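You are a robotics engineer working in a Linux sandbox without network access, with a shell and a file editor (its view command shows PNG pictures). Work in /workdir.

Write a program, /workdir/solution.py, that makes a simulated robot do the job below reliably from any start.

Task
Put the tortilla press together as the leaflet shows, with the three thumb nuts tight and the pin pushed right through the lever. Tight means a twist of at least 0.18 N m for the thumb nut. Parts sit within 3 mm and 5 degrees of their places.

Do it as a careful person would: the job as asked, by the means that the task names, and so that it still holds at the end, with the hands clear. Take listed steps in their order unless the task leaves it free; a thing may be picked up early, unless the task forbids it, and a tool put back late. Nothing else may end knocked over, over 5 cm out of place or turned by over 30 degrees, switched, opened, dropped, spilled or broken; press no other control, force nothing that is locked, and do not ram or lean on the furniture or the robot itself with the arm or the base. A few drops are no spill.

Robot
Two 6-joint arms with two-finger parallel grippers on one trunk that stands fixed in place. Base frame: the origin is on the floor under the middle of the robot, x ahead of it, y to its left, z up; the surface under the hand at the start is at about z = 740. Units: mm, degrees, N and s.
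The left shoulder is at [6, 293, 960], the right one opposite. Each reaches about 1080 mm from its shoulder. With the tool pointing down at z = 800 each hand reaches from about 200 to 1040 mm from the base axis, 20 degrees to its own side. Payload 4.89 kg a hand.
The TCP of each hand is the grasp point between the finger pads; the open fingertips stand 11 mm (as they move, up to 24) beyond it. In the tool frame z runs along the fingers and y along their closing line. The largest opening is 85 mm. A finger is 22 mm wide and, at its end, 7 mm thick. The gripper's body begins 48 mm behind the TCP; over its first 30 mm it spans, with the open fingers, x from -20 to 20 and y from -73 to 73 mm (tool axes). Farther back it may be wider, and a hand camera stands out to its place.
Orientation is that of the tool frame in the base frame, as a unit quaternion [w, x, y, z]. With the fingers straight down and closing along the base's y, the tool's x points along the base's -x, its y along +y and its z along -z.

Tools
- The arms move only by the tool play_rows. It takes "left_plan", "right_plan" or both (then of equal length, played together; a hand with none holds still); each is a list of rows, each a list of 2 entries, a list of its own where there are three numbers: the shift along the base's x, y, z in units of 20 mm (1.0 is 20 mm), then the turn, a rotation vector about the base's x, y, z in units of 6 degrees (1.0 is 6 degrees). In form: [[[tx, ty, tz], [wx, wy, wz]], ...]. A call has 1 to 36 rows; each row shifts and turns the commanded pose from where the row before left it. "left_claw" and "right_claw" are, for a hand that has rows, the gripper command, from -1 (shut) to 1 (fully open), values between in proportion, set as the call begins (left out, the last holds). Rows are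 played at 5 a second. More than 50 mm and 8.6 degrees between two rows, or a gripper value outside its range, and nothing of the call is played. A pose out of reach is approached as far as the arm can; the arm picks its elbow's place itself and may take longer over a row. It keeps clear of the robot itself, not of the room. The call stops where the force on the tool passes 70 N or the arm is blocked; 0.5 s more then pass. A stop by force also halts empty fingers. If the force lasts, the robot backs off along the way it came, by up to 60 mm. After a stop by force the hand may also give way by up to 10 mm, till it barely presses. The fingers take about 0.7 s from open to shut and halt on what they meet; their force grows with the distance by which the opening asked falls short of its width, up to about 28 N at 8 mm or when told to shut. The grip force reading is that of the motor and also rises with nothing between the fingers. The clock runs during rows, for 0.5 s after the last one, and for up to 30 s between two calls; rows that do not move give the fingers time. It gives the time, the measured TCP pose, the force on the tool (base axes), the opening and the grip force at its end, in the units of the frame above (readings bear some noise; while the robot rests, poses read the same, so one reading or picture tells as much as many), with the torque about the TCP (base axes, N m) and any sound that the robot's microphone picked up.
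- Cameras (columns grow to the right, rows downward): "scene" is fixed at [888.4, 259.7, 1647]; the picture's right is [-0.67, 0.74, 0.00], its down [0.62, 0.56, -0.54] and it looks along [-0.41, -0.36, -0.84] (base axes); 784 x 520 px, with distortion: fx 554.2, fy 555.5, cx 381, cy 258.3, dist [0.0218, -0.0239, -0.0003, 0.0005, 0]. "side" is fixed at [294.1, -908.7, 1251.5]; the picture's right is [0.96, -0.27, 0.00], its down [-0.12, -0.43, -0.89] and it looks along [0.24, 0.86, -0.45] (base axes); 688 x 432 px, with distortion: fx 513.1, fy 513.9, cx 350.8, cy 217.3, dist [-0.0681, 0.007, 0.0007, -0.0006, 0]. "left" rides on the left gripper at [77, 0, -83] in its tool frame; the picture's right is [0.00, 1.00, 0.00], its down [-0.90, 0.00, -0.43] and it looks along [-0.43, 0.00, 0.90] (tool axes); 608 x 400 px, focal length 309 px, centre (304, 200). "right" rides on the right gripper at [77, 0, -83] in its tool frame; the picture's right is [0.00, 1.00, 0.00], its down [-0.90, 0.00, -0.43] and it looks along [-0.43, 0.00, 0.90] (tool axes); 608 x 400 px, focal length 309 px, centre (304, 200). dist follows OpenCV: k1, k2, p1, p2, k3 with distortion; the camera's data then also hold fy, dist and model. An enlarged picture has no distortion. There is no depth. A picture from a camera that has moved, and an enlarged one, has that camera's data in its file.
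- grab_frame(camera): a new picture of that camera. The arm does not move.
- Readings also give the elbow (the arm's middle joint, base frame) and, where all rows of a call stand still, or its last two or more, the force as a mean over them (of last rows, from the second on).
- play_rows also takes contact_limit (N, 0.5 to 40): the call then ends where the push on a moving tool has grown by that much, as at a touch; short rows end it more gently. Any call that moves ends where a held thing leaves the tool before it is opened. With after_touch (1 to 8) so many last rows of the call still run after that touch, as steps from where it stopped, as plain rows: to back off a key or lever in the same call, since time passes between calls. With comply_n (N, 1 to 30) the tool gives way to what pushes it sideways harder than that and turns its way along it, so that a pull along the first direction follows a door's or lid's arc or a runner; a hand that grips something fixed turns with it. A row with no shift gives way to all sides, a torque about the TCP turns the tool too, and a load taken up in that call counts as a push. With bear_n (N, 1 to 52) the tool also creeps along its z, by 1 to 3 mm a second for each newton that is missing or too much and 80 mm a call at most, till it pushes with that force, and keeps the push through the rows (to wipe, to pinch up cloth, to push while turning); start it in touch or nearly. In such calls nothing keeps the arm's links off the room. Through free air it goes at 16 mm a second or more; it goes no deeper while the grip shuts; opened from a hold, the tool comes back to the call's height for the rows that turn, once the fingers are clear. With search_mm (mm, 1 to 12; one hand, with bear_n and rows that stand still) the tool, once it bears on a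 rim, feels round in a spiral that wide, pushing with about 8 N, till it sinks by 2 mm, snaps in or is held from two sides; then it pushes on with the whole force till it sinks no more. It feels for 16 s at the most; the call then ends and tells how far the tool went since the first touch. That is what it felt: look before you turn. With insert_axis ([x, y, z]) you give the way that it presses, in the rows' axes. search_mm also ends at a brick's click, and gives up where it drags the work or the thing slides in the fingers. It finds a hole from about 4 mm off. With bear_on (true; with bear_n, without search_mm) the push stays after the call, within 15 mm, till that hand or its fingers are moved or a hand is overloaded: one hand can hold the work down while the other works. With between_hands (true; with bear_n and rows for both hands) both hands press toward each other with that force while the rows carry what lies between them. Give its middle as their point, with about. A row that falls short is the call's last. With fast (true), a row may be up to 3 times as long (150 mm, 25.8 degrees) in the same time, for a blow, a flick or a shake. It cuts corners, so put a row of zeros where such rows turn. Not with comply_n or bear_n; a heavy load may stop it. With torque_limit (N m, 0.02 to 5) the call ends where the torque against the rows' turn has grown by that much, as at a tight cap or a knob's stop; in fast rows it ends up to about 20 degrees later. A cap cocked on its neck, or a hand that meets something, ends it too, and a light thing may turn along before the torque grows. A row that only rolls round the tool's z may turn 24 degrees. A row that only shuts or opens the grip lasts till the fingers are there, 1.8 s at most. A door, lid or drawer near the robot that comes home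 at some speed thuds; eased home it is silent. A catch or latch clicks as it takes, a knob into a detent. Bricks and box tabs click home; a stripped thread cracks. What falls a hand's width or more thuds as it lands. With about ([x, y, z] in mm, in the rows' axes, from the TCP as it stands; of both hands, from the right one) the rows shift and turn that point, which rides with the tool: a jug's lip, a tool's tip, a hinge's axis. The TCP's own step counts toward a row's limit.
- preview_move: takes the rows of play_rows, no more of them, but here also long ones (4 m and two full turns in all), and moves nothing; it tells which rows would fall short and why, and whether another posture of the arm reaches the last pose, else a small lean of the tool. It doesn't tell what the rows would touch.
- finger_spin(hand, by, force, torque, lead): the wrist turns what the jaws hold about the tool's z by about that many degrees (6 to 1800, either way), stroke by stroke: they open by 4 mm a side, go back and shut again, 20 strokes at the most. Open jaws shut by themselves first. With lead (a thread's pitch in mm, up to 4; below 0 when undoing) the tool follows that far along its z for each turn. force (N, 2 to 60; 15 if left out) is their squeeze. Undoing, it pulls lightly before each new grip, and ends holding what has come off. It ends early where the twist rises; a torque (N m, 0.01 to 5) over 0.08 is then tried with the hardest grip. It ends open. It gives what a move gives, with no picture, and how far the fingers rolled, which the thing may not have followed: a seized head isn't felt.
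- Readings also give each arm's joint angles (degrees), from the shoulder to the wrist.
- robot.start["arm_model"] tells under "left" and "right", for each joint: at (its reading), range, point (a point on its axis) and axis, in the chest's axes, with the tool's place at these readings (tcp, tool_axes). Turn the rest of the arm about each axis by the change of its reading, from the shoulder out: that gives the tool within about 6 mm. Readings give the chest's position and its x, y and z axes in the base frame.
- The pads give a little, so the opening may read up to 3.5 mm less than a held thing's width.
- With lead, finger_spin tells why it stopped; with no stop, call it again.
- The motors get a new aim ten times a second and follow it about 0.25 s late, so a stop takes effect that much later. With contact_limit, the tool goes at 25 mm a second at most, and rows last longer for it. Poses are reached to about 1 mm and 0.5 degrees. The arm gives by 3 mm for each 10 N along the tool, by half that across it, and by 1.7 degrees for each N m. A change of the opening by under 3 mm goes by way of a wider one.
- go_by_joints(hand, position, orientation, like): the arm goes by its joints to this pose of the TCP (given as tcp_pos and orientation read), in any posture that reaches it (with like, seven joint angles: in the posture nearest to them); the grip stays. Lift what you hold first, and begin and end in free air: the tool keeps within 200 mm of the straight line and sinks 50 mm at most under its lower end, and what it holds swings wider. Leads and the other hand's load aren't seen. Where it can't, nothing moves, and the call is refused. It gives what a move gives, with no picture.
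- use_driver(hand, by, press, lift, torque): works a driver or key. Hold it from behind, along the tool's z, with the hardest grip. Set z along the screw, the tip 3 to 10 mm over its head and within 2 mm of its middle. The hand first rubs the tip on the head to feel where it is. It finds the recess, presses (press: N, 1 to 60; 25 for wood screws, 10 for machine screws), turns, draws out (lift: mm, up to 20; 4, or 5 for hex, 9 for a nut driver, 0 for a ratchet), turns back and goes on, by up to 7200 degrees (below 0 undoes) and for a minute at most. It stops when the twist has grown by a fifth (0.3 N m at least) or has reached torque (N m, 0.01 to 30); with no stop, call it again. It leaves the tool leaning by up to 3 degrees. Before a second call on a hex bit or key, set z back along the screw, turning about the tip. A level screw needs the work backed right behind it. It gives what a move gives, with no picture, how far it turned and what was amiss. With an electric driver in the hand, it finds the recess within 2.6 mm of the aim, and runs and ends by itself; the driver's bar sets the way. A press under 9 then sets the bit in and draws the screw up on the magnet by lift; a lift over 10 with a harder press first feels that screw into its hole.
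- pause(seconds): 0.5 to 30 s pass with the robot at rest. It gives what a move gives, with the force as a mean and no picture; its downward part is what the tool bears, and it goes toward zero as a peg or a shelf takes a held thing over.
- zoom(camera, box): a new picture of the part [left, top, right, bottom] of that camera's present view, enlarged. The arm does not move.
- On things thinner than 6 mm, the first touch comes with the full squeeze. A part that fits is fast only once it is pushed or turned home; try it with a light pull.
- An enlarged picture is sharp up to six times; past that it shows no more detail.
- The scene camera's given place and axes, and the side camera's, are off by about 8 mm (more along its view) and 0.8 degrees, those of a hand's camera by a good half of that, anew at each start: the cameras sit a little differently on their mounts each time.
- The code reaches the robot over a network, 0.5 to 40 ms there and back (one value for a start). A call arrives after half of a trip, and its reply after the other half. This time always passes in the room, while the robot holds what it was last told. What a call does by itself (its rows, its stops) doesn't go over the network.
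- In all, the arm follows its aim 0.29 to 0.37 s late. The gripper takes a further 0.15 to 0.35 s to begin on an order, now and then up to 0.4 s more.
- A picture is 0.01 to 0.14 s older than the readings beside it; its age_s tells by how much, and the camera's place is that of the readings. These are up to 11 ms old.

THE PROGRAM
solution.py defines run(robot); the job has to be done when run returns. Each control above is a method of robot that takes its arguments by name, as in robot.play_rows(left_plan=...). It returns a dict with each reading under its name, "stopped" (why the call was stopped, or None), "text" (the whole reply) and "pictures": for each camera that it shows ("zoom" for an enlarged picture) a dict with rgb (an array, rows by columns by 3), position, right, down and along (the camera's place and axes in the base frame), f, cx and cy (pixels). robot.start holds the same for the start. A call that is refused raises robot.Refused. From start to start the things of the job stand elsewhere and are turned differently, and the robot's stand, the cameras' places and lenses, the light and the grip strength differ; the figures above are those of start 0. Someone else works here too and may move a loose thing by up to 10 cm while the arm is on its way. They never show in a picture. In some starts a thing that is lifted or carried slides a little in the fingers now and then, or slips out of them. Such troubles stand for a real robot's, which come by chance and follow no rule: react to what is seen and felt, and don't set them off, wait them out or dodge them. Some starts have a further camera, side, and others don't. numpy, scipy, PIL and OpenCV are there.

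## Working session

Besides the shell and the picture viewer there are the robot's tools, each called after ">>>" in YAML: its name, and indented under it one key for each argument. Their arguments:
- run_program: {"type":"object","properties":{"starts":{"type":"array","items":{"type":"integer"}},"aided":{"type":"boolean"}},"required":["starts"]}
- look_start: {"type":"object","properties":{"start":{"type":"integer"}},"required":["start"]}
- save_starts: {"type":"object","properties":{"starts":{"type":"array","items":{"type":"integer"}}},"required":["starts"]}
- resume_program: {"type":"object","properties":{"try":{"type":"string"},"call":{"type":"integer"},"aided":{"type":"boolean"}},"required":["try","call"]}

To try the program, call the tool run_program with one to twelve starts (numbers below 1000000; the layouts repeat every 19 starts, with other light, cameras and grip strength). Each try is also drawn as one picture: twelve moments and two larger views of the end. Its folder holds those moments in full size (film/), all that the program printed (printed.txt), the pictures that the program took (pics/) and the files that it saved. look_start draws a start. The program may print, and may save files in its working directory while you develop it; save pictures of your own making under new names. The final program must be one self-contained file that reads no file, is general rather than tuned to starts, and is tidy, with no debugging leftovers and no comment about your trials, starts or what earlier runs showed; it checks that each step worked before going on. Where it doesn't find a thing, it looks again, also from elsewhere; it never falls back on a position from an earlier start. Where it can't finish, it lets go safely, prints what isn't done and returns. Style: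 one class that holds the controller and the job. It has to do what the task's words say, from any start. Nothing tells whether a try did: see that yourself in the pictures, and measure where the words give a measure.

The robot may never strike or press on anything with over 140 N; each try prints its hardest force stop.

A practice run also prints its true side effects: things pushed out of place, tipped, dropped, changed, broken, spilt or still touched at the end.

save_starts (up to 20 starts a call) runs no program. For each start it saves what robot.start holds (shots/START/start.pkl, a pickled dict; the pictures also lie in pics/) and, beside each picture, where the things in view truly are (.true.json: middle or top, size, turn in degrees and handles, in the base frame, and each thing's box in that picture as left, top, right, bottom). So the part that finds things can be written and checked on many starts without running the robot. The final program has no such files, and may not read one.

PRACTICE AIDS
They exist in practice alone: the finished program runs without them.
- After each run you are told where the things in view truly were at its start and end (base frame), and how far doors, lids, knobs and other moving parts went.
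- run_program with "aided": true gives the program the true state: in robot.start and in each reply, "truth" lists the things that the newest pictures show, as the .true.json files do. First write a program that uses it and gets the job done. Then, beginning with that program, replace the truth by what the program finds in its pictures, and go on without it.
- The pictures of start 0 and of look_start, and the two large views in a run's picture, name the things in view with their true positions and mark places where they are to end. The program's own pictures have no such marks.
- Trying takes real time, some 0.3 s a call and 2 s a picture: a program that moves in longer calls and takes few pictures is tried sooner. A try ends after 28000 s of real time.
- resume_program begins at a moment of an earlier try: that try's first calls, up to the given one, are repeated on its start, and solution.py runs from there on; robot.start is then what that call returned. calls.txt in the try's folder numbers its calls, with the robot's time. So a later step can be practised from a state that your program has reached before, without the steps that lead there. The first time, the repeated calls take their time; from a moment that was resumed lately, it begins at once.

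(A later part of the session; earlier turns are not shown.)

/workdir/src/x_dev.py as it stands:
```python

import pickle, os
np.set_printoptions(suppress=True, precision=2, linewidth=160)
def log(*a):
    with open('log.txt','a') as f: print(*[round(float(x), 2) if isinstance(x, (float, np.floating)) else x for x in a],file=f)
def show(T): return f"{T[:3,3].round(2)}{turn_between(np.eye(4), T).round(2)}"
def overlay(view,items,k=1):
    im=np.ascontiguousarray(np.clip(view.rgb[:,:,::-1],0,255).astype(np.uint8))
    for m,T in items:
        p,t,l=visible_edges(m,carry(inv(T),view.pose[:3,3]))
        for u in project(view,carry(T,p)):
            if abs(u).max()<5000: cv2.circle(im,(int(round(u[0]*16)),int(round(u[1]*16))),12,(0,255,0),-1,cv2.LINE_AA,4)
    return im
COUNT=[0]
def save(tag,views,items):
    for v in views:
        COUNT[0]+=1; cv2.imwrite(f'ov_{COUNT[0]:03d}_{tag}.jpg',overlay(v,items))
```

View /workdir/view/a.png

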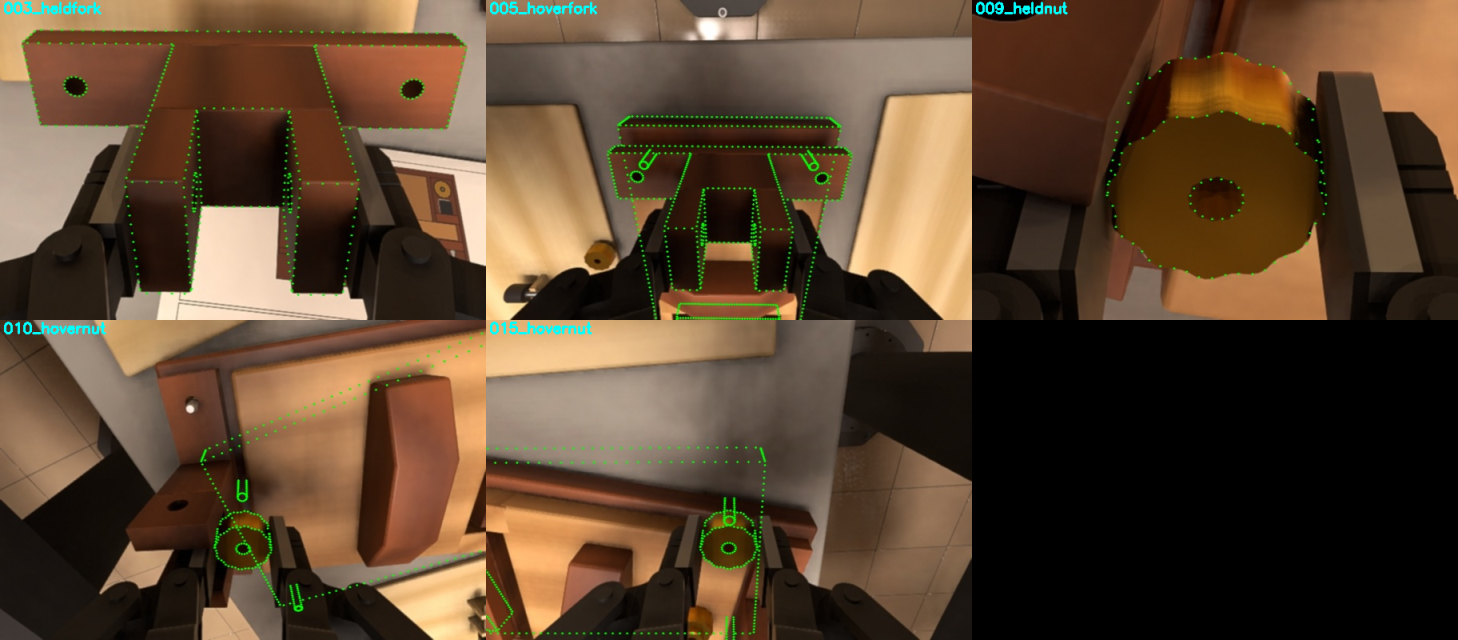

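```bash
cd /workdir; ls; wc -l src/*.py *.py; cat mk.sh; cat src/a_geom.py src/b_models.py
```

```text
ba.py
cal0.pkl
data
devlib.py
dv.py
exp1.py
exp2.py
exp3.py
exp3a.py
exp3b.py
exp4.py
exp5.py
geo.pkl
geo.py
geo2.py
m.py
mk.sh
mont.py
o.py
pics
runs
shots
solution.py
src
start0
t1.py
t2.py
t3.py
t4.py
t5.py
t6.py
t7.py
t8.py
t9.py
view
   177 src/a_geom.py
    99 src/b_models.py
   105 src/c_edges.py
   252 src/d_search.py
    51 src/e_arm.py
   111 src/g_ctl.py
    17 src/x_dev.py
    35 ba.py
    38 devlib.py
    27 dv.py
    33 exp1.py
    22 exp2.py
    71 exp3.py
    21 exp3a.py
    18 exp3b.py
    24 exp4.py
    28 exp5.py
    53 geo.py
    70 geo2.py
     8 m.py
    15 mont.py
     8 o.py
   901 solution.py
     8 t1.py
     6 t2.py
    34 t3.py
    18 t4.py
    13 t5.py
    12 t6.py
    27 t7.py
     7 t8.py
    22 t9.py
  2331 total
cat src/[a-h]_*.py src/x_dev.py "$@" > solution.py
import functools
import itertools
from types import SimpleNamespace

import cv2
import numpy as np
from scipy.spatial.transform import Rotation

X, Y, Z = np.eye(3)


# ---------------------------------------------------------------- poses (4 x 4, mm)

def unit(v):
    return v / np.maximum(np.linalg.norm(v, axis=-1, keepdims=True), 1e-9)


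def shift(*v):
    pose = np.eye(4)
    pose[:3, 3] = np.hstack(v)
    return pose


def turn(axis, degrees=1.0):
    pose = np.eye(4)
    pose[:3, :3] = Rotation.from_rotvec(np.multiply(axis, degrees), degrees=True).as_matrix()
    return pose


def turns(axis, count):
    return [turn(axis, 360 * k / count) for k in range(count)]


def frame(x, y, z, origin):
    pose = np.eye(4)
    pose[:3] = np.column_stack([x, y, z, origin])
    return pose


def inv(pose):
    return np.linalg.inv(pose)


def carry(pose, points):
    return np.asarray(points, float) @ pose[:3, :3].T + pose[:3, 3]


def turn_between(a, b):
    """The rotation vector, in degrees and base axes, that turns pose a into pose b."""
    return Rotation.from_matrix(b[:3, :3] @ a[:3, :3].T).as_rotvec(degrees=True)


def nudge(pose, twist, centre):
    """The pose shifted by twist[:3] and turned about centre by twist[3:] degrees."""
    return shift(centre + twist[:3]) @ turn(twist[3:]) @ shift(-centre) @ pose


def heading(v):
    return np.degrees(np.arctan2(v[1], v[0]))


def wrap(degrees):
    return (degrees + 180.0) % 360.0 - 180.0


def lean(v):
    """The angle of a unit vector from straight up."""
    return np.degrees(np.arccos(np.clip(v[2], -1, 1)))


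# ---------------------------------------------------------------- shapes

def prism(outline, axis, low, high, paint):
    """A convex outline in the two other coordinates, drawn out along one coordinate axis."""
    outline = np.asarray(outline, float)
    ends = [np.insert(outline, axis, at, axis=1) for at in (low, high)]
    corners = np.vstack(ends)
    nexts = [np.roll(end, -1, axis=0) for end in ends]
    sides = unit(np.cross(nexts[0] - ends[0], np.eye(3)[axis]))
    sides *= np.sign(np.sum(sides * (ends[0] - corners.mean(0)), axis=1))[:, None]
    normals = np.vstack([sides, -np.eye(3)[axis], np.eye(3)[axis]])
    edges = [*zip(ends[0], nexts[0]), *zip(ends[1], nexts[1]), *zip(*ends)]
    return SimpleNamespace(corners=corners, normals=normals, offsets=(corners @ normals.T).max(0),
                           edges=edges, paint=paint, round=None)


def box(xs, ys, zs, paint):
    return prism([(xs[0], ys[0]), (xs[1], ys[0]), (xs[1], ys[1]), (xs[0], ys[1])], 2, *zs, paint)


def rod(axis, at, low, high, radii, paint, rims=()):
    """A cylinder or cone along a coordinate axis; rims lists the ends (0, 1) that show an edge."""
    radii = np.broadcast_to(np.asarray(radii, float), 2)
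    along = np.eye(3)[axis]
    centres = np.array([np.insert(np.asarray(at, float), axis, v) for v in (low, high)])
    angles = np.arange(12) * np.pi / 6
    spokes = np.insert(np.column_stack([np.cos(angles), np.sin(angles)]), axis, 0, axis=1)
    corners = np.vstack([c + r * spokes for c, r in zip(centres, radii)])
    normals = np.vstack([unit(spokes + along * (radii[0] - radii[1]) / (high - low)), -along, along])
    offsets = (corners @ normals.T).max(0)
    offsets[:12] -= 0.05 * radii.max()
    edges = [e for end in rims for e in ring(axis, at, (low, high)[end], radii[end])]
    return SimpleNamespace(corners=corners, normals=normals, offsets=offsets, edges=edges,
                           paint=paint, round=(centres, radii))


def ring(axis, at, level, radius):
    count = 16 if radius < 6 else 32
    angles = np.arange(count + 1) * 2 * np.pi / count
    flat = np.add(at, radius / np.cos(np.pi / count) * np.column_stack([np.cos(angles), np.sin(angles)]))
    points = np.insert(flat, axis, level, axis=1)
    return list(zip(points[:-1], points[1:]))


def depth_in(solids, points):
    """How deep each point lies in the solids; below zero, about how far it is from them."""
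    return np.max([(s.offsets - points @ s.normals.T).min(-1) for s in solids], axis=0)


def shape(solids, holes=(), spacing=2.5, same=(np.eye(4),), ups=(Z,), **more):
    """A part's model: its solids, and points with directions on every edge that can show.

    same lists the turns that leave it as it is, ups the ways up in which it can rest; mark is its telling paint.
    """
    points, tangents, line = [], [], []
    edges = [e for s in solids for e in s.edges]
    for k, (a, b) in enumerate([*edges, *itertools.chain(*holes)]):
        length = np.linalg.norm(b - a)
        count = max(1, int(length / (spacing * max(1, length / 100))))
        on_edge = a + (b - a) * (np.arange(count)[:, None] + 0.5) / count
        tangent = (b - a) / length
        if k < len(edges) and length > 3:
            u = unit(np.cross(tangent, [0.31, 0.53, 0.79]))
            angles = (np.arange(48) + 0.37) * np.pi / 24
            around = 0.4 * (np.outer(np.cos(angles), u) + np.outer(np.sin(angles), np.cross(tangent, u)))
            filled = (depth_in(solids, on_edge[:, None] + around) > 0).mean(1)
            on_edge = on_edge[(np.abs(filled - 0.5) > 0.03) & (filled < 0.9)]
        points.extend(on_edge)
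        tangents.extend([tangent] * len(on_edge))
        line.extend([k] * len(on_edge))
    corners = np.vstack([s.corners for s in solids])
    return SimpleNamespace(solids=solids, points=np.reshape(points, (-1, 3)), line=np.array(line, int),
                           tangents=np.reshape(tangents, (-1, 3)), corners=corners,
                           middle=(corners.min(0) + corners.max(0)) / 2, same=same, ups=ups, **more)


def hidden(solids, eye, points):
    """Whether a solid stands between the eye and each point."""
    result = np.zeros(len(points), bool)
    for s in solids:
        room = s.offsets - 0.15 - s.normals @ eye
        rate = (points - eye) @ s.normals.T
        at = room / np.where(np.abs(rate) < 1e-9, 1e-9, rate)
        enter = np.where(rate <= -1e-9, at, 0).max(1)
        leave = np.where(rate > -1e-9, at, 1).min(1)
        result |= enter < np.minimum(leave, 1)
    return result


def visible_edges(model, eye):
    """Points and directions of the edges and round outlines that an eye in the part's frame sees."""
    points, tangents, line = [model.points], [model.tangents], [model.line]
    for k, s in enumerate(model.solids):
        if s.round is not None:
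            (a, b), radii = s.round
            side = unit(np.cross(b - a, eye - a))
            count = max(2, int(np.linalg.norm(b - a) / 2))
            share = (np.arange(count)[:, None] + 0.5) / count
            for sign in (-1, 1):
                p, q = a + sign * radii[0] * side, b + sign * radii[1] * side
                points.append(p + (q - p) * share)
                tangents.append(np.tile(unit(q - p), (count, 1)))
                line.append(np.full(count, 1000 + 2 * k + (sign > 0)))
    points, tangents, line = np.vstack(points), np.vstack(tangents), np.concatenate(line)
    seen = ~hidden(model.solids, eye, points)
    return points[seen], tangents[seen], line[seen]


# ---------------------------------------------------------------- the parts
# The press's frame: x runs from the fork to the hinge, z up, the origin under the base's middle.

def base_shape():
    solids = [box((-132.4, 132.4), (-85, 85), (0, 25), "dark"),
              prism([(76.5, 25), (86.7, 25), (86.7, 38.3), (84.2, 40.8), (76.5, 40.8)], 1, -55, 55, "dark"),
              box((86.7, 96), (-55, 55), (25, 30.5), "dark"),
              prism([(96, 25), (131.4, 25), (131.4, 40.8), (98.5, 40.8), (96, 38.3)], 1, -55, 55, "dark"),
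              rod(2, (114.5, 0), 40.8, 66.2, 2.95, "steel", [1])]
    for side in (-1, 1):
        solids += [rod(2, (114.5, 34.1 * side), 40.8, 47, 3, "steel"),
                   rod(2, (-111, 60.2 * side), 25, 49.7, 2.95, "steel", [1])]
    return shape(solids, mark="dark")


def plate_shape():
    ridge = [(-59.3, 18.5), (59.3, 18.5), (59.3, 37.6), (23.9, 52.6), (-23.9, 52.6), (-59.3, 37.6)]
    ear = [(75.5, 0), (108.2, 0), (112.2, 4), (112.2, 14.5), (108.2, 18.5), (75.5, 18.5)]
    return shape([box((-75, 75.5), (-75.6, 75.6), (0, 18.5), "light"), prism(ridge, 0, -2.3, 27.5, "dark"),
                  prism(ear, 1, -75.6, -56.6, "light"), prism(ear, 1, 56.6, 75.6, "light"),
                  rod(1, (103.2, 10), -56.6, 56.6, 4, "steel")], mark="dark")


def block_shape():
    holes = [ring(2, (10.45, y), z, 3.95) for y in (-34.1, 0, 34.1) for z in (-6, 6)]
    return shape([box((-27.5, 27.5), (-48, 48), (-6, 6), "dark")], holes, mark="dark", same=turns(X, 2))


def fork_shape():
    solids = [box((-17, 17), (-76, 76), (0, 11.6), "dark"), box((-17, 17), (-24, 24), (11.6, 51.8), "dark"),
              box((-17, 17), (-24, -12), (51.8, 80), "dark"), box((-17, 17), (12, 24), (51.8, 80), "dark")]
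    holes = [ring(2, (0, y), z, 4) for y in (-60.3, 60.3) for z in (0, 11.6)]
    holes += [ring(1, (0, 64.3), y, 4.7) for y in (-24, -12, 12, 24)]
    return shape(solids, holes, mark="dark", same=turns(Z, 2), ups=[Z, Z, X, unit(X + Z), unit(4 * Y - 3 * Z)])


def lever_shape():
    solids = [box((-123, 59), (-10.9, 10.9), (-10.9, 10.9), "light"), rod(0, (0, 0), 59, 72, 8.1, "red"),
              rod(0, (0, 0), 72, 104, (8.1, 10.7), "red"), rod(0, (0, 0), 104, 116, 10.7, "red"),
              rod(0, (0, 0), 116, 123.5, (10.7, 5), "red", [1])]
    holes = [ring(1, (-112, 0), y, 4.8) for y in (-10.9, 10.9)]
    return shape(solids, holes, mark="red", same=turns(X, 2), ups=[Z, Y])


def pin_shape():
    return shape([rod(0, (0, 0), -19.5, 0, 9.4, "black", [0, 1]), rod(0, (0, 0), 0, 51.7, 4, "steel"),
                  rod(0, (0, 0), 51.7, 58.4, (4, 1.9), "steel", [1])],
                 spacing=1.5, mark="black", same=turns(X, 24), ups=[Z, Z, Z, X])


def nut_shape():
    angles = np.arange(49) * np.pi / 24
    outline = (13.3 + 0.55 * np.cos(12 * angles))[:, None] * np.column_stack([np.cos(angles), np.sin(angles)])
    rims = [np.insert(outline, 2, z, axis=1) for z in (-3.5, 8.5)]
    return shape([rod(2, (0, 0), -3.5, 8.5, 13.6, "brass"), rod(2, (0, 0), -8.5, -3.5, 8, "brass", [0])],
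                 [list(zip(rim, rim[1:])) for rim in rims] + [ring(2, (0, 0), z, 3.3) for z in (-8.5, 8.5)],
                 mark="brass", same=turns(Z, 12), ups=[Z, -Z, X])


def board_shape(width, posts):
    return shape([box((-160, 160), (-width / 2, width / 2), (0, 8), "pale"),
                  *(box((30, 50), (y - 4, y + 4), (8, 27), "pale") for y in posts)], mark="pale",
                 same=turns(Z, 1 if posts else 2))


PARTS = {"base": base_shape(), "plate": plate_shape(), "block": block_shape(), "fork": fork_shape(),
         "lever": lever_shape(), "pin": pin_shape(), "nut": nut_shape(),
         "plain board": board_shape(210, ()), "notched board": board_shape(230, (30, 60))}


# ---------------------------------------------------------------- the hand

CAMERA = frame(Y, unit(np.array([-0.9027, 0, -0.4303])), unit(np.array([-0.4303, 0, 0.9027])), (77, 0, -83))
DOWN = turn(Y, 180)


def tip_reach(gap):
    """How far the fingertips stand beyond the TCP at this opening."""
    return np.sqrt(57.5 ** 2 - (gap / 2 - 5.7) ** 2) - 33


@functools.cache
def hand_shape(gap):
    """The gripper, its camera and the wrist in the tool's frame, at an opening in whole mm."""
    pad, tip = gap / 2, tip_reach(gap)
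    out, back = 64 + 0.09 * gap, -63 - 0.3 * gap
    solids = [box((-20, 20), (-42, 42), (-100, -48), "black"), box((-40, 40), (-40, 40), (-200, -100), "black"),
              box((-56, -29), (-18, 18), (-124, -83), "black")]
    for outline, width in (([(pad, tip), (pad + 7.5, tip), (pad + 7.5, tip - 7), (pad, tip - 7)], 11),
                           ([(pad, tip - 6), (pad + 13.5, tip - 6), (pad + 13.5, tip - 39), (pad, tip - 39)], 11),
                           ([(pad, tip - 37), (pad + 14, tip - 37), (pad + 32, tip - 46), (out, back),
                             (out - 4, back - 8), (8, -90)], 14),
                           ([(pad, tip - 42), (pad + 14, tip - 42), (20, -80), (7, -85)], 18)):
        solids += [prism(np.multiply(outline, (side, 1)), 0, -width, width, "black") for side in (-1, 1)]
    seen = list(solids)
    solids += [box((40, 102), (-16, 16), (-126, -82), "black"), box((-62, 62), (-62, 62), (-310, -190), "black")]
    return shape(solids, spacing=4, in_view=seen)
```

```bash
cd /workdir; cat src/c_edges.py src/d_search.py
```

```text
# ---------------------------------------------------------------- pictures

def make_view(picture, mount=np.eye(4)):
    """A picture with its camera's pose; mount corrects the camera's place on the hand."""
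    axes = Rotation.from_matrix(np.column_stack([picture[k] for k in ("right", "down", "along")]))
    told = frame(*axes.as_matrix().T, picture["position"])
    return SimpleNamespace(rgb=cv2.GaussianBlur(picture["rgb"].astype(np.float32), (0, 0), 0.7), told=told,
                           pose=told @ mount, f=picture["f"], centre=np.array([picture["cx"], picture["cy"]]) - 0.5,
                           blockers=[])


def project(view, points):
    local = (points - view.pose[:3, 3]) @ view.pose[:3, :3]
    return view.f * local[..., :2] / np.maximum(local[..., 2:], 1.0) + view.centre


def sample(image, pixels):
    flat = pixels.reshape(len(pixels), -1, 2).astype(np.float32)
    values = cv2.remap(image, flat, None, cv2.INTER_LINEAR, borderMode=cv2.BORDER_REPLICATE)
    return values.reshape(pixels.shape[:-1] + image.shape[2:])


def inside(view, pixels, margin=0):
    return np.all((pixels >= margin) & (pixels <= np.array(view.rgb.shape[1::-1]) - 1 - margin), axis=-1)


def match_edges(model, pose, view, reach, others=()):
    """Seeks the picture's edge across each visible model edge, up to reach mm away.

    Gives the model points, the way across each edge, the miss along it in mm, and a weight.
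    """
    eye = view.pose[:3, 3]
    points, tangents, line = visible_edges(model, carry(inv(pose), eye))
    points, tangents = carry(pose, points), tangents @ pose[:3, :3].T
    keep = inside(view, project(view, points), 3) & ((points - eye) @ view.pose[:3, 2] > 20)
    keep &= np.abs(np.sum(tangents * unit(points - eye), axis=1)) < 0.97
    for solids, at in [*view.blockers, *others]:
        back = inv(at)
        keep[keep] = ~hidden(solids, carry(back, eye), carry(back, points[keep]))
    points, tangents, line = points[keep], tangents[keep], line[keep]
    if len(points) < 6:
        return None
    across = unit(np.cross(points - eye, tangents))
    pixels = project(view, points)
    along = unit(project(view, points + tangents) - pixels)
    normal = along[:, ::-1] * [-1, 1]
    scale = np.sum((project(view, points + across) - pixels) * normal, axis=1)
    normal, scale = normal * np.sign(scale)[:, None], np.abs(scale)
    half = int(np.ceil(max(2.0, reach * np.median(scale))))
    steps = np.arange(-half - 2, half + 3)
    spots = (pixels[:, None, None] + steps[:, None, None] * normal[:, None, None]
             + np.array([-1.5, 0, 1.5])[:, None] * along[:, None, None])
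    colours = sample(view.rgb, spots).mean(2)
    slope = np.linalg.norm(colours[:, 2:] - colours[:, :-2], axis=2)
    contrast = slope / (np.linalg.norm(colours[:, 1:-1], axis=2) + 40)
    peak = (slope[:, 1:-1] >= slope[:, :-2]) & (slope[:, 1:-1] > slope[:, 2:])
    merit = peak * np.tanh(contrast[:, 1:-1] / 0.12) * np.exp(-1.2 * (steps[2:-2] / half) ** 2)
    best, rows = merit.argmax(1), np.arange(len(points))
    left, top, right = (slope[rows, best + k] for k in range(3))
    offset = steps[best + 2] + np.clip(0.5 * (right - left) / np.maximum(2 * top - left - right, 1e-6), -0.5, 0.5)
    weight = peak[rows, best] * np.clip((contrast[rows, best + 1] - 0.015) / 0.06, 0, 1)
    return SimpleNamespace(points=points, across=across, miss=offset / scale, weight=weight, scale=scale, line=line)


def edge_equations(match, centre, reach):
    """The normal equations for a twist about centre that brings the model onto the matched edges."""
    rows = np.hstack([match.across, np.radians(np.cross(match.points - centre, match.across))])
    spread = 0.12 + 0.4 / match.scale
    weight = match.weight / spread ** 2 / (1 + (match.miss / np.maximum(0.3 * reach, spread)) ** 2) ** 2
    weight /= np.maximum(1, np.bincount(match.line)[match.line] / 8) ** 0.5
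    return rows.T @ (rows * weight[:, None]), rows.T @ (weight * match.miss)


def stiffness(spreads, axes=np.eye(3)):
    """How firmly a pose is believed, from its spreads along (mm) and about (degrees) these axes."""
    both = np.kron(np.eye(2), axes)
    return both @ np.diag(1 / np.square(spreads, dtype=float)) @ both.T


def twist_between(a, b, point):
    """The twist about a point of the part that leads from its pose a to its pose b."""
    return np.r_[carry(b, point) - carry(a, point), turn_between(a, b)]


def fit(model, guess, views, reaches, belief, others=(), start=None):
    """Draws the model onto the pictures' edges, seeking them less far away in each round."""
    pose = guess if start is None else start
    for reach in reaches:
        centre = carry(pose, model.middle)
        left, right = belief.copy(), belief @ twist_between(pose, guess, model.middle)
        for view in views:
            match = match_edges(model, pose, view, reach, others)
            if match:
                terms = edge_equations(match, centre, reach)
                left, right = left + terms[0], right + terms[1]
        pose = nudge(pose, np.linalg.solve(left, right), centre)
    return pose


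def support(model, pose, views, others=()):
    """The share of the model's visible edges that the pictures bear out."""
    matches = [m for m in (match_edges(model, pose, view, 2.0, others) for view in views) if m]
    good = sum(np.sum(m.weight * np.exp(-0.5 * (m.miss / (0.35 + 0.5 / m.scale)) ** 2)) for m in matches)
    return good / (sum(len(m.miss) for m in matches) + 10)

# ---------------------------------------------------------------- finding parts

PAINTS = ("dark", "light", "pale", "red", "brass", "black", "grey")
EDGE_SPOTS, FACE_SPOTS = 48, 32


def grey_cast(rgb):
    """The colour that grey things take in this picture, against green."""
    colours = rgb[::4, ::4].reshape(-1, 3).astype(float)
    colours = colours[(colours.min(1) > 50) & (colours.max(1) < 245)]
    ratios, cast = np.log(colours / colours[:, 1:2]), np.zeros(3)
    for width in (0.15, 0.12, 0.1, 0.08, 0.06, 0.05, 0.05, 0.04, 0.04):
        weight = np.exp(-0.5 * np.sum((ratios - cast) ** 2, axis=1) / width ** 2)
        cast = weight @ ratios / (weight.sum() + 1e-9)
    return np.exp(cast)


def band(values, low, high, soft):
    return np.clip(np.minimum(values - low, high - values) / soft + 0.5, 0, 1)


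def paint_maps(rgb, cast):
    """For each paint, how well each pixel's colour suits it."""
    hue, sat, value = cv2.split(cv2.cvtColor((rgb / cast / 255).astype(np.float32), cv2.COLOR_RGB2HSV))
    hue = wrap(hue)
    glare = band(rgb[..., 1], 232, 300, 20)
    maps = {"dark": band(hue, 5, 24, 5) * band(sat, 0.24, 2, 0.12),
            "light": band(hue, 22, 38 + 12 * band(rgb[..., 0], 240, 300, 20), 5) * band(sat, 0.22, 2, 0.1),
            "pale": np.maximum(band(hue, 34, 70, 5) * band(sat, 0.12, 0.58, 0.08), glare),
            "red": band(hue, -20, 6, 5) * band(sat, 0.45, 2, 0.15),
            "brass": np.maximum(band(hue, 31, 75, 5) * band(sat + 0.012 * np.maximum(hue - 45, 0), 0.64, 2, 0.12),
                                0.5 * glare),
            "black": band(value, -1, 0.28, 0.14) * band(sat * value, -1, 0.06, 0.04),
            "grey": band(sat, -1, 0.14, 0.08) * band(value, 0.15, 2, 0.1)}
    return np.dstack([maps[paint] for paint in PAINTS]).astype(np.float32)


def edge_distances(rgb):
    """For each of eight directions, each pixel's distance from an edge that runs that way."""
    light = np.log(rgb + 25)
    dx, dy = (cv2.Sobel(light, cv2.CV_32F, *order) * 250 for order in ((1, 0), (0, 1)))
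    edges = cv2.Canny(dx.astype(np.int16), dy.astype(np.int16), 45, 80, L2gradient=True) > 0
    doubled = np.arctan2(2 * (dx * dy).sum(2), (dx * dx - dy * dy).sum(2))
    layers = [~(edges & (np.cos(doubled - k * np.pi / 4) < -0.7)) for k in range(8)]
    return np.dstack([cv2.distanceTransform(layer.astype(np.uint8), cv2.DIST_L2, 3) for layer in layers])


def silhouette(view, solids, pose, grow=0):
    mask = np.zeros(view.rgb.shape[:2], np.uint8)
    for solid in solids:
        corners = carry(pose, solid.corners)
        if ((corners - view.pose[:3, 3]) @ view.pose[:3, 2]).min() > 5:
            cv2.fillConvexPoly(mask, cv2.convexHull(project(view, corners).round().astype(np.int32)), 1)
    return cv2.dilate(mask, np.ones((2 * grow + 1,) * 2, np.uint8)) > 0


def study(view):
    """Adds to a view what the search reads: paints, edges, and where the fingers leave it free."""
    if not hasattr(view, "paints"):
        view.paints, view.edges = paint_maps(view.rgb, view.cast), edge_distances(view.rgb).clip(0, 99)
        view.free = ~silhouette(view, *view.blockers[0], 3)
        view.free[[0, -1]] = view.free[:, [0, -1]] = False
    return view


@functools.cache
def aspects(name):
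    """For each side from which a part can be seen: spots on its edges, next to them, and on its faces."""
    model, chance = PARTS[name], np.random.default_rng(0)
    inner, paints = [], []
    solids = [s for s in model.solids if s.paint in PAINTS]
    for s in solids:
        low, high = s.corners.min(0), s.corners.max(0)
        points = chance.uniform(low, high, (int(np.sort(high - low)[1:].prod() / 25) + 30, 3))
        points = points[depth_in([s], points) > min(2, 0.2 * (high - low).min())]
        inner.extend(points)
        paints.extend([PAINTS.index(s.paint)] * len(points))
    order = np.concatenate([chance.permutation(np.flatnonzero(np.equal(paints, p)))[:120] for p in set(paints)])
    inner, paints = np.array(inner)[order], np.array(paints)[order]
    spots = np.zeros((7, 7, 7, 2 * EDGE_SPOTS + FACE_SPOTS, 3), np.float32)
    wanted = np.zeros((7, 7, 7, FACE_SPOTS), int)
    for side in itertools.product(range(-3, 4), repeat=3):
        if 2.1 < np.linalg.norm(side) < 3.9:
            eye = model.middle + 350 * unit(np.array(side, float))
            points, tangents, _ = visible_edges(model, eye)
            edge = np.linspace(0, len(points) - 1, EDGE_SPOTS).astype(int)
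            seen = np.ones(len(inner), bool)
            for p in set(paints):
                seen[paints == p] = ~hidden([s for s in solids if s.paint != PAINTS[p]], eye, inner[paints == p])
            face = np.flatnonzero(seen)[np.linspace(0, seen.sum() - 1, FACE_SPOTS).astype(int)]
            spots[side] = np.vstack([points[edge], points[edge] + tangents[edge], inner[face]])
            wanted[side] = paints[face]
    return spots, wanted, inner[paints == PAINTS.index(model.mark)]


def look_up(view, pixels):
    """The rows and columns of these pixels, held within the picture."""
    height, width = view.free.shape
    return (np.clip(pixels[..., 1] + 0.5, 0, height - 1).astype(int),
            np.clip(pixels[..., 0] + 0.5, 0, width - 1).astype(int))


def likeness(name, poses, views, slack):
    """How well each of many poses explains the views' edges, to within slack mm, and their colours."""
    if len(poses) > 1000:
        return np.concatenate([likeness(name, poses[k:k + 1000], views, slack) for k in range(0, len(poses), 1000)])
    spots, wanted, _ = aspects(name)
    sums, counts = np.zeros((2, len(poses))), np.zeros((2, len(poses)))
    for view in views:
        local = (inv(view.pose) @ poses).astype(np.float32)
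        middles = local[:, :3, :3] @ PARTS[name].middle + local[:, :3, 3]
        near = inside(view, project(view, carry(view.pose, middles)), -60) & (middles[:, 2] > 40)
        local, middles = local[near], middles[near]
        sides = tuple(np.round(-3 * unit(np.einsum("nji,nj->ni", local[:, :3, :3], middles))).astype(int).T)
        points = spots[sides] @ local[:, :3, :3].transpose(0, 2, 1) + local[:, None, :3, 3]
        pixels = points[..., :2] * (view.f / np.maximum(points[..., 2:], 1)) + view.centre.astype(np.float32)
        edge, ahead, face = np.split(pixels, [EDGE_SPOTS, 2 * EDGE_SPOTS], axis=1)
        way = np.round(np.arctan2(*(ahead - edge).T[::-1]).T * 8 / np.pi).astype(int) % 8
        edge, face = look_up(view, edge), look_up(view, face)
        fits = 1 / (1 + (view.edges[*edge, way] / (0.8 + slack * view.f / middles[:, 2:])) ** 2)
        for k, (values, free) in enumerate(((fits, view.free[edge]), (view.paints[*face, wanted[sides]], view.free[face]))):
            sums[k, near] += (values * free).mean(1)
            counts[k, near] += free.mean(1)
    edges, colours = (sums + 0.02) / (counts + 0.1)
    return edges * (0.25 + 0.75 * colours)


def scatter(poses, point, spreads, chance, axes=np.eye(3)):
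    """The poses, each shifted and turned about a point of the part by chance."""
    twists = chance.normal(size=(len(poses), 2, 3)) * np.reshape(spreads, (2, 3)) @ axes.T
    result = poses.copy()
    result[:, :3, :3] = Rotation.from_rotvec(twists[:, 1], degrees=True).as_matrix() @ poses[:, :3, :3]
    result[:, :3, 3] += twists[:, 0] + (poses[:, :3, :3] - result[:, :3, :3]) @ point
    return result


def apart(model, poses, pose):
    """How far each of the poses puts the part from where pose puts it, its symmetries allowed for."""
    probes = np.hstack([model.middle + np.diag(np.ptp(model.corners, axis=0)) / 2 * s for s in (-1, 1)]).reshape(-1, 3)
    placed = probes @ poses[..., :3, :3].swapaxes(-1, -2) + poses[..., None, :3, 3]
    return np.min([np.linalg.norm(placed - carry(pose @ same, probes), axis=-1).max(-1) for same in model.same], axis=0)


def best_of(model, poses, merits, count, spacing):
    """The best poses that differ from each other by more than spacing."""
    poses, chosen = poses[np.argsort(-merits)[:40 * count]], []
    while len(poses) and len(chosen) < count:
        chosen.append(poses[0])
        poses = poses[apart(model, poses, poses[0]) > spacing]
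    return np.array(chosen)


def climb(name, poses, views, spreads, counts, axes=np.eye(3)):
    """Improves the best of the poses by ever finer random trials; counts tells how many go on each time."""
    model, chance = PARTS[name], np.random.default_rng(0)
    size = np.ptp(model.corners, axis=0).max()
    slack = float(np.clip(size / 30, 1.5, 5))
    poses = best_of(model, poses, likeness(name, poses, views, slack), counts[0], 2.5 * slack)
    for count, fineness in zip(counts[1:], np.geomspace(1, 0.2, len(counts) - 1)):
        for _ in range(2):
            trials = scatter(np.repeat(poses, 40, axis=0), model.middle, np.multiply(spreads, fineness), chance, axes)
            trials[::40] = poses
            merits = likeness(name, trials, views, slack * fineness).reshape(-1, 40)
            poses = trials.reshape(-1, 40, 4, 4)[np.arange(len(poses)), merits.argmax(1)]
        poses = best_of(model, poses, merits.max(1), count, slack)
    return poses


def paint_seen(views, paint, points):
    """How well each point has this paint in the views that show it."""
    total, count = np.zeros(len(points)), np.zeros(len(points))
    for view in views:
        at = look_up(view, project(view, points))
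        total += view.paints[*at, PAINTS.index(paint)] * view.free[at]
        count += view.free[at]
    return total / np.maximum(count, 1)


def resting_poses(name, places, count, ups):
    """Poses in which the part rests one of these ways up, with its mark over one of the places."""
    model, chance = PARTS[name], np.random.default_rng(0)
    upright = np.array([Rotation.align_vectors([Z], [up])[0].as_matrix() for up in ups])
    turns = Rotation.from_rotvec(np.outer(chance.uniform(-np.pi, np.pi, count), Z)).as_matrix()
    turns = turns @ upright[chance.integers(len(ups), size=count)]
    marks, places = chance.choice(aspects(name)[2], count), chance.choice(places, count)
    poses = np.tile(np.eye(4), (count, 1, 1))
    poses[:, :3, :3] = turns
    poses[:, :3, 3] = places - np.einsum("nij,nj->ni", turns, marks)
    poses[:, 2, 3] = places[:, 2] - (turns[:, 2] @ model.corners.T).min(1)
    return poses


def merit(name, pose, views, others=()):
    """How well one fitted pose is borne out, from 0 to 1."""
    return float(np.sqrt(likeness(name, pose[None], views, 0.8)[0] * support(PARTS[name], pose, views, others)))


def search(name, views, places, others=(), count=1):
    """The part's likeliest poses with their merits, best first. places are points on what it may rest on."""
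    model = PARTS[name]
    size = np.ptp(model.corners, axis=0).max()
    mark = aspects(name)[2]
    height = min(np.median(mark[:, 2]) - model.corners[:, 2].min(), 40)
    weight = paint_seen(views, model.mark, places + height * Z) ** 4 + 1e-9
    places = np.random.default_rng(0).choice(places, 4000, p=weight / weight.sum())
    poses = resting_poses(name, places, 6000 * len(model.ups), model.ups)
    tilt = 0.0 if "board" in name or name == "base" else 300 / size
    spreads = [size / 30, size / 30, 2.5 * (tilt > 0), tilt + 3 * (tilt > 0), tilt + 3 * (tilt > 0), 5 + tilt]
    poses = climb(name, poses, views, spreads, np.multiply(count, (40, 16, 8, 5, 4)))
    belief = stiffness(np.maximum(spreads, 0.01))
    poses = np.array([fit(model, pose, views, (3, 2, 1.5, 1), belief, others) for pose in poses])
    merits = np.array([merit(name, pose, views, others) for pose in poses])
    return [(merits[k], poses[k]) for k in np.argsort(-merits)]


def refine(name, guess, views, spreads, others=(), axes=np.eye(3), starts=6):
    """The best fit of the part near a guess that may be off by about these spreads."""
    model, belief = PARTS[name], stiffness(spreads, axes)
    poses = scatter(np.tile(guess, (100 * starts, 1, 1)), model.middle, spreads, np.random.default_rng(0), axes)
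    poses = climb(name, poses, views, np.divide(spreads, 2), (starts, starts // 2, 2, 2), axes)
    fits = [fit(model, guess, views, (3, 2, 1.5, 1, 1), belief, others, start) for start in (guess, *poses)]
    return max(fits, key=lambda pose: merit(name, pose, views, others))


def fit_mount(guess, views):
    """Fits the base and the camera's place on the hand together, from views all round the base."""
    model, pose, mount = PARTS["base"], guess, np.eye(4)
    belief = stiffness([20, 20, 5, 0.01, 0.01, 5])
    alone = [inv(view.pose) @ refine("base", guess, [view], [7, 7, 7, 0.5, 0.5, 1]) for view in views]
    for step, reach in enumerate((1.5, 1.5, 4, 3, 3, 2, 2, 1.5, 1, 1, 1)):
        centre = carry(pose, model.middle)
        left, right = np.zeros((12, 12)), np.zeros(12)
        left[:6, :6], left[6:, 6:] = belief, stiffness([4, 4, 4, 0.6, 0.6, 0.6])
        right[:6] = belief @ twist_between(pose, guess, model.middle)
        for view, seen in zip(views, alone):
            view.pose = view.told @ mount
            at = view.pose @ seen if step < 2 else pose
            match = match_edges(model, at, view, reach)
            if match:
                axes = view.pose[:3, :3]
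                camera = np.kron(np.eye(2), axes)
                camera[:3, 3:] = np.radians(np.cross(axes.T, centre - view.pose[:3, 3]).T)
                both = np.hstack([np.eye(6), -camera])
                firm, pull = edge_equations(match, centre, reach)
                left += both.T @ firm @ both
                right += both.T @ (pull + firm @ twist_between(pose, at, model.middle))
        change = np.linalg.solve(left, right)
        pose, mount = nudge(pose, change[:6], centre), mount @ shift(change[6:9]) @ turn(change[9:])
    for view in views:
        view.pose = view.told @ mount
    return pose, mount
```

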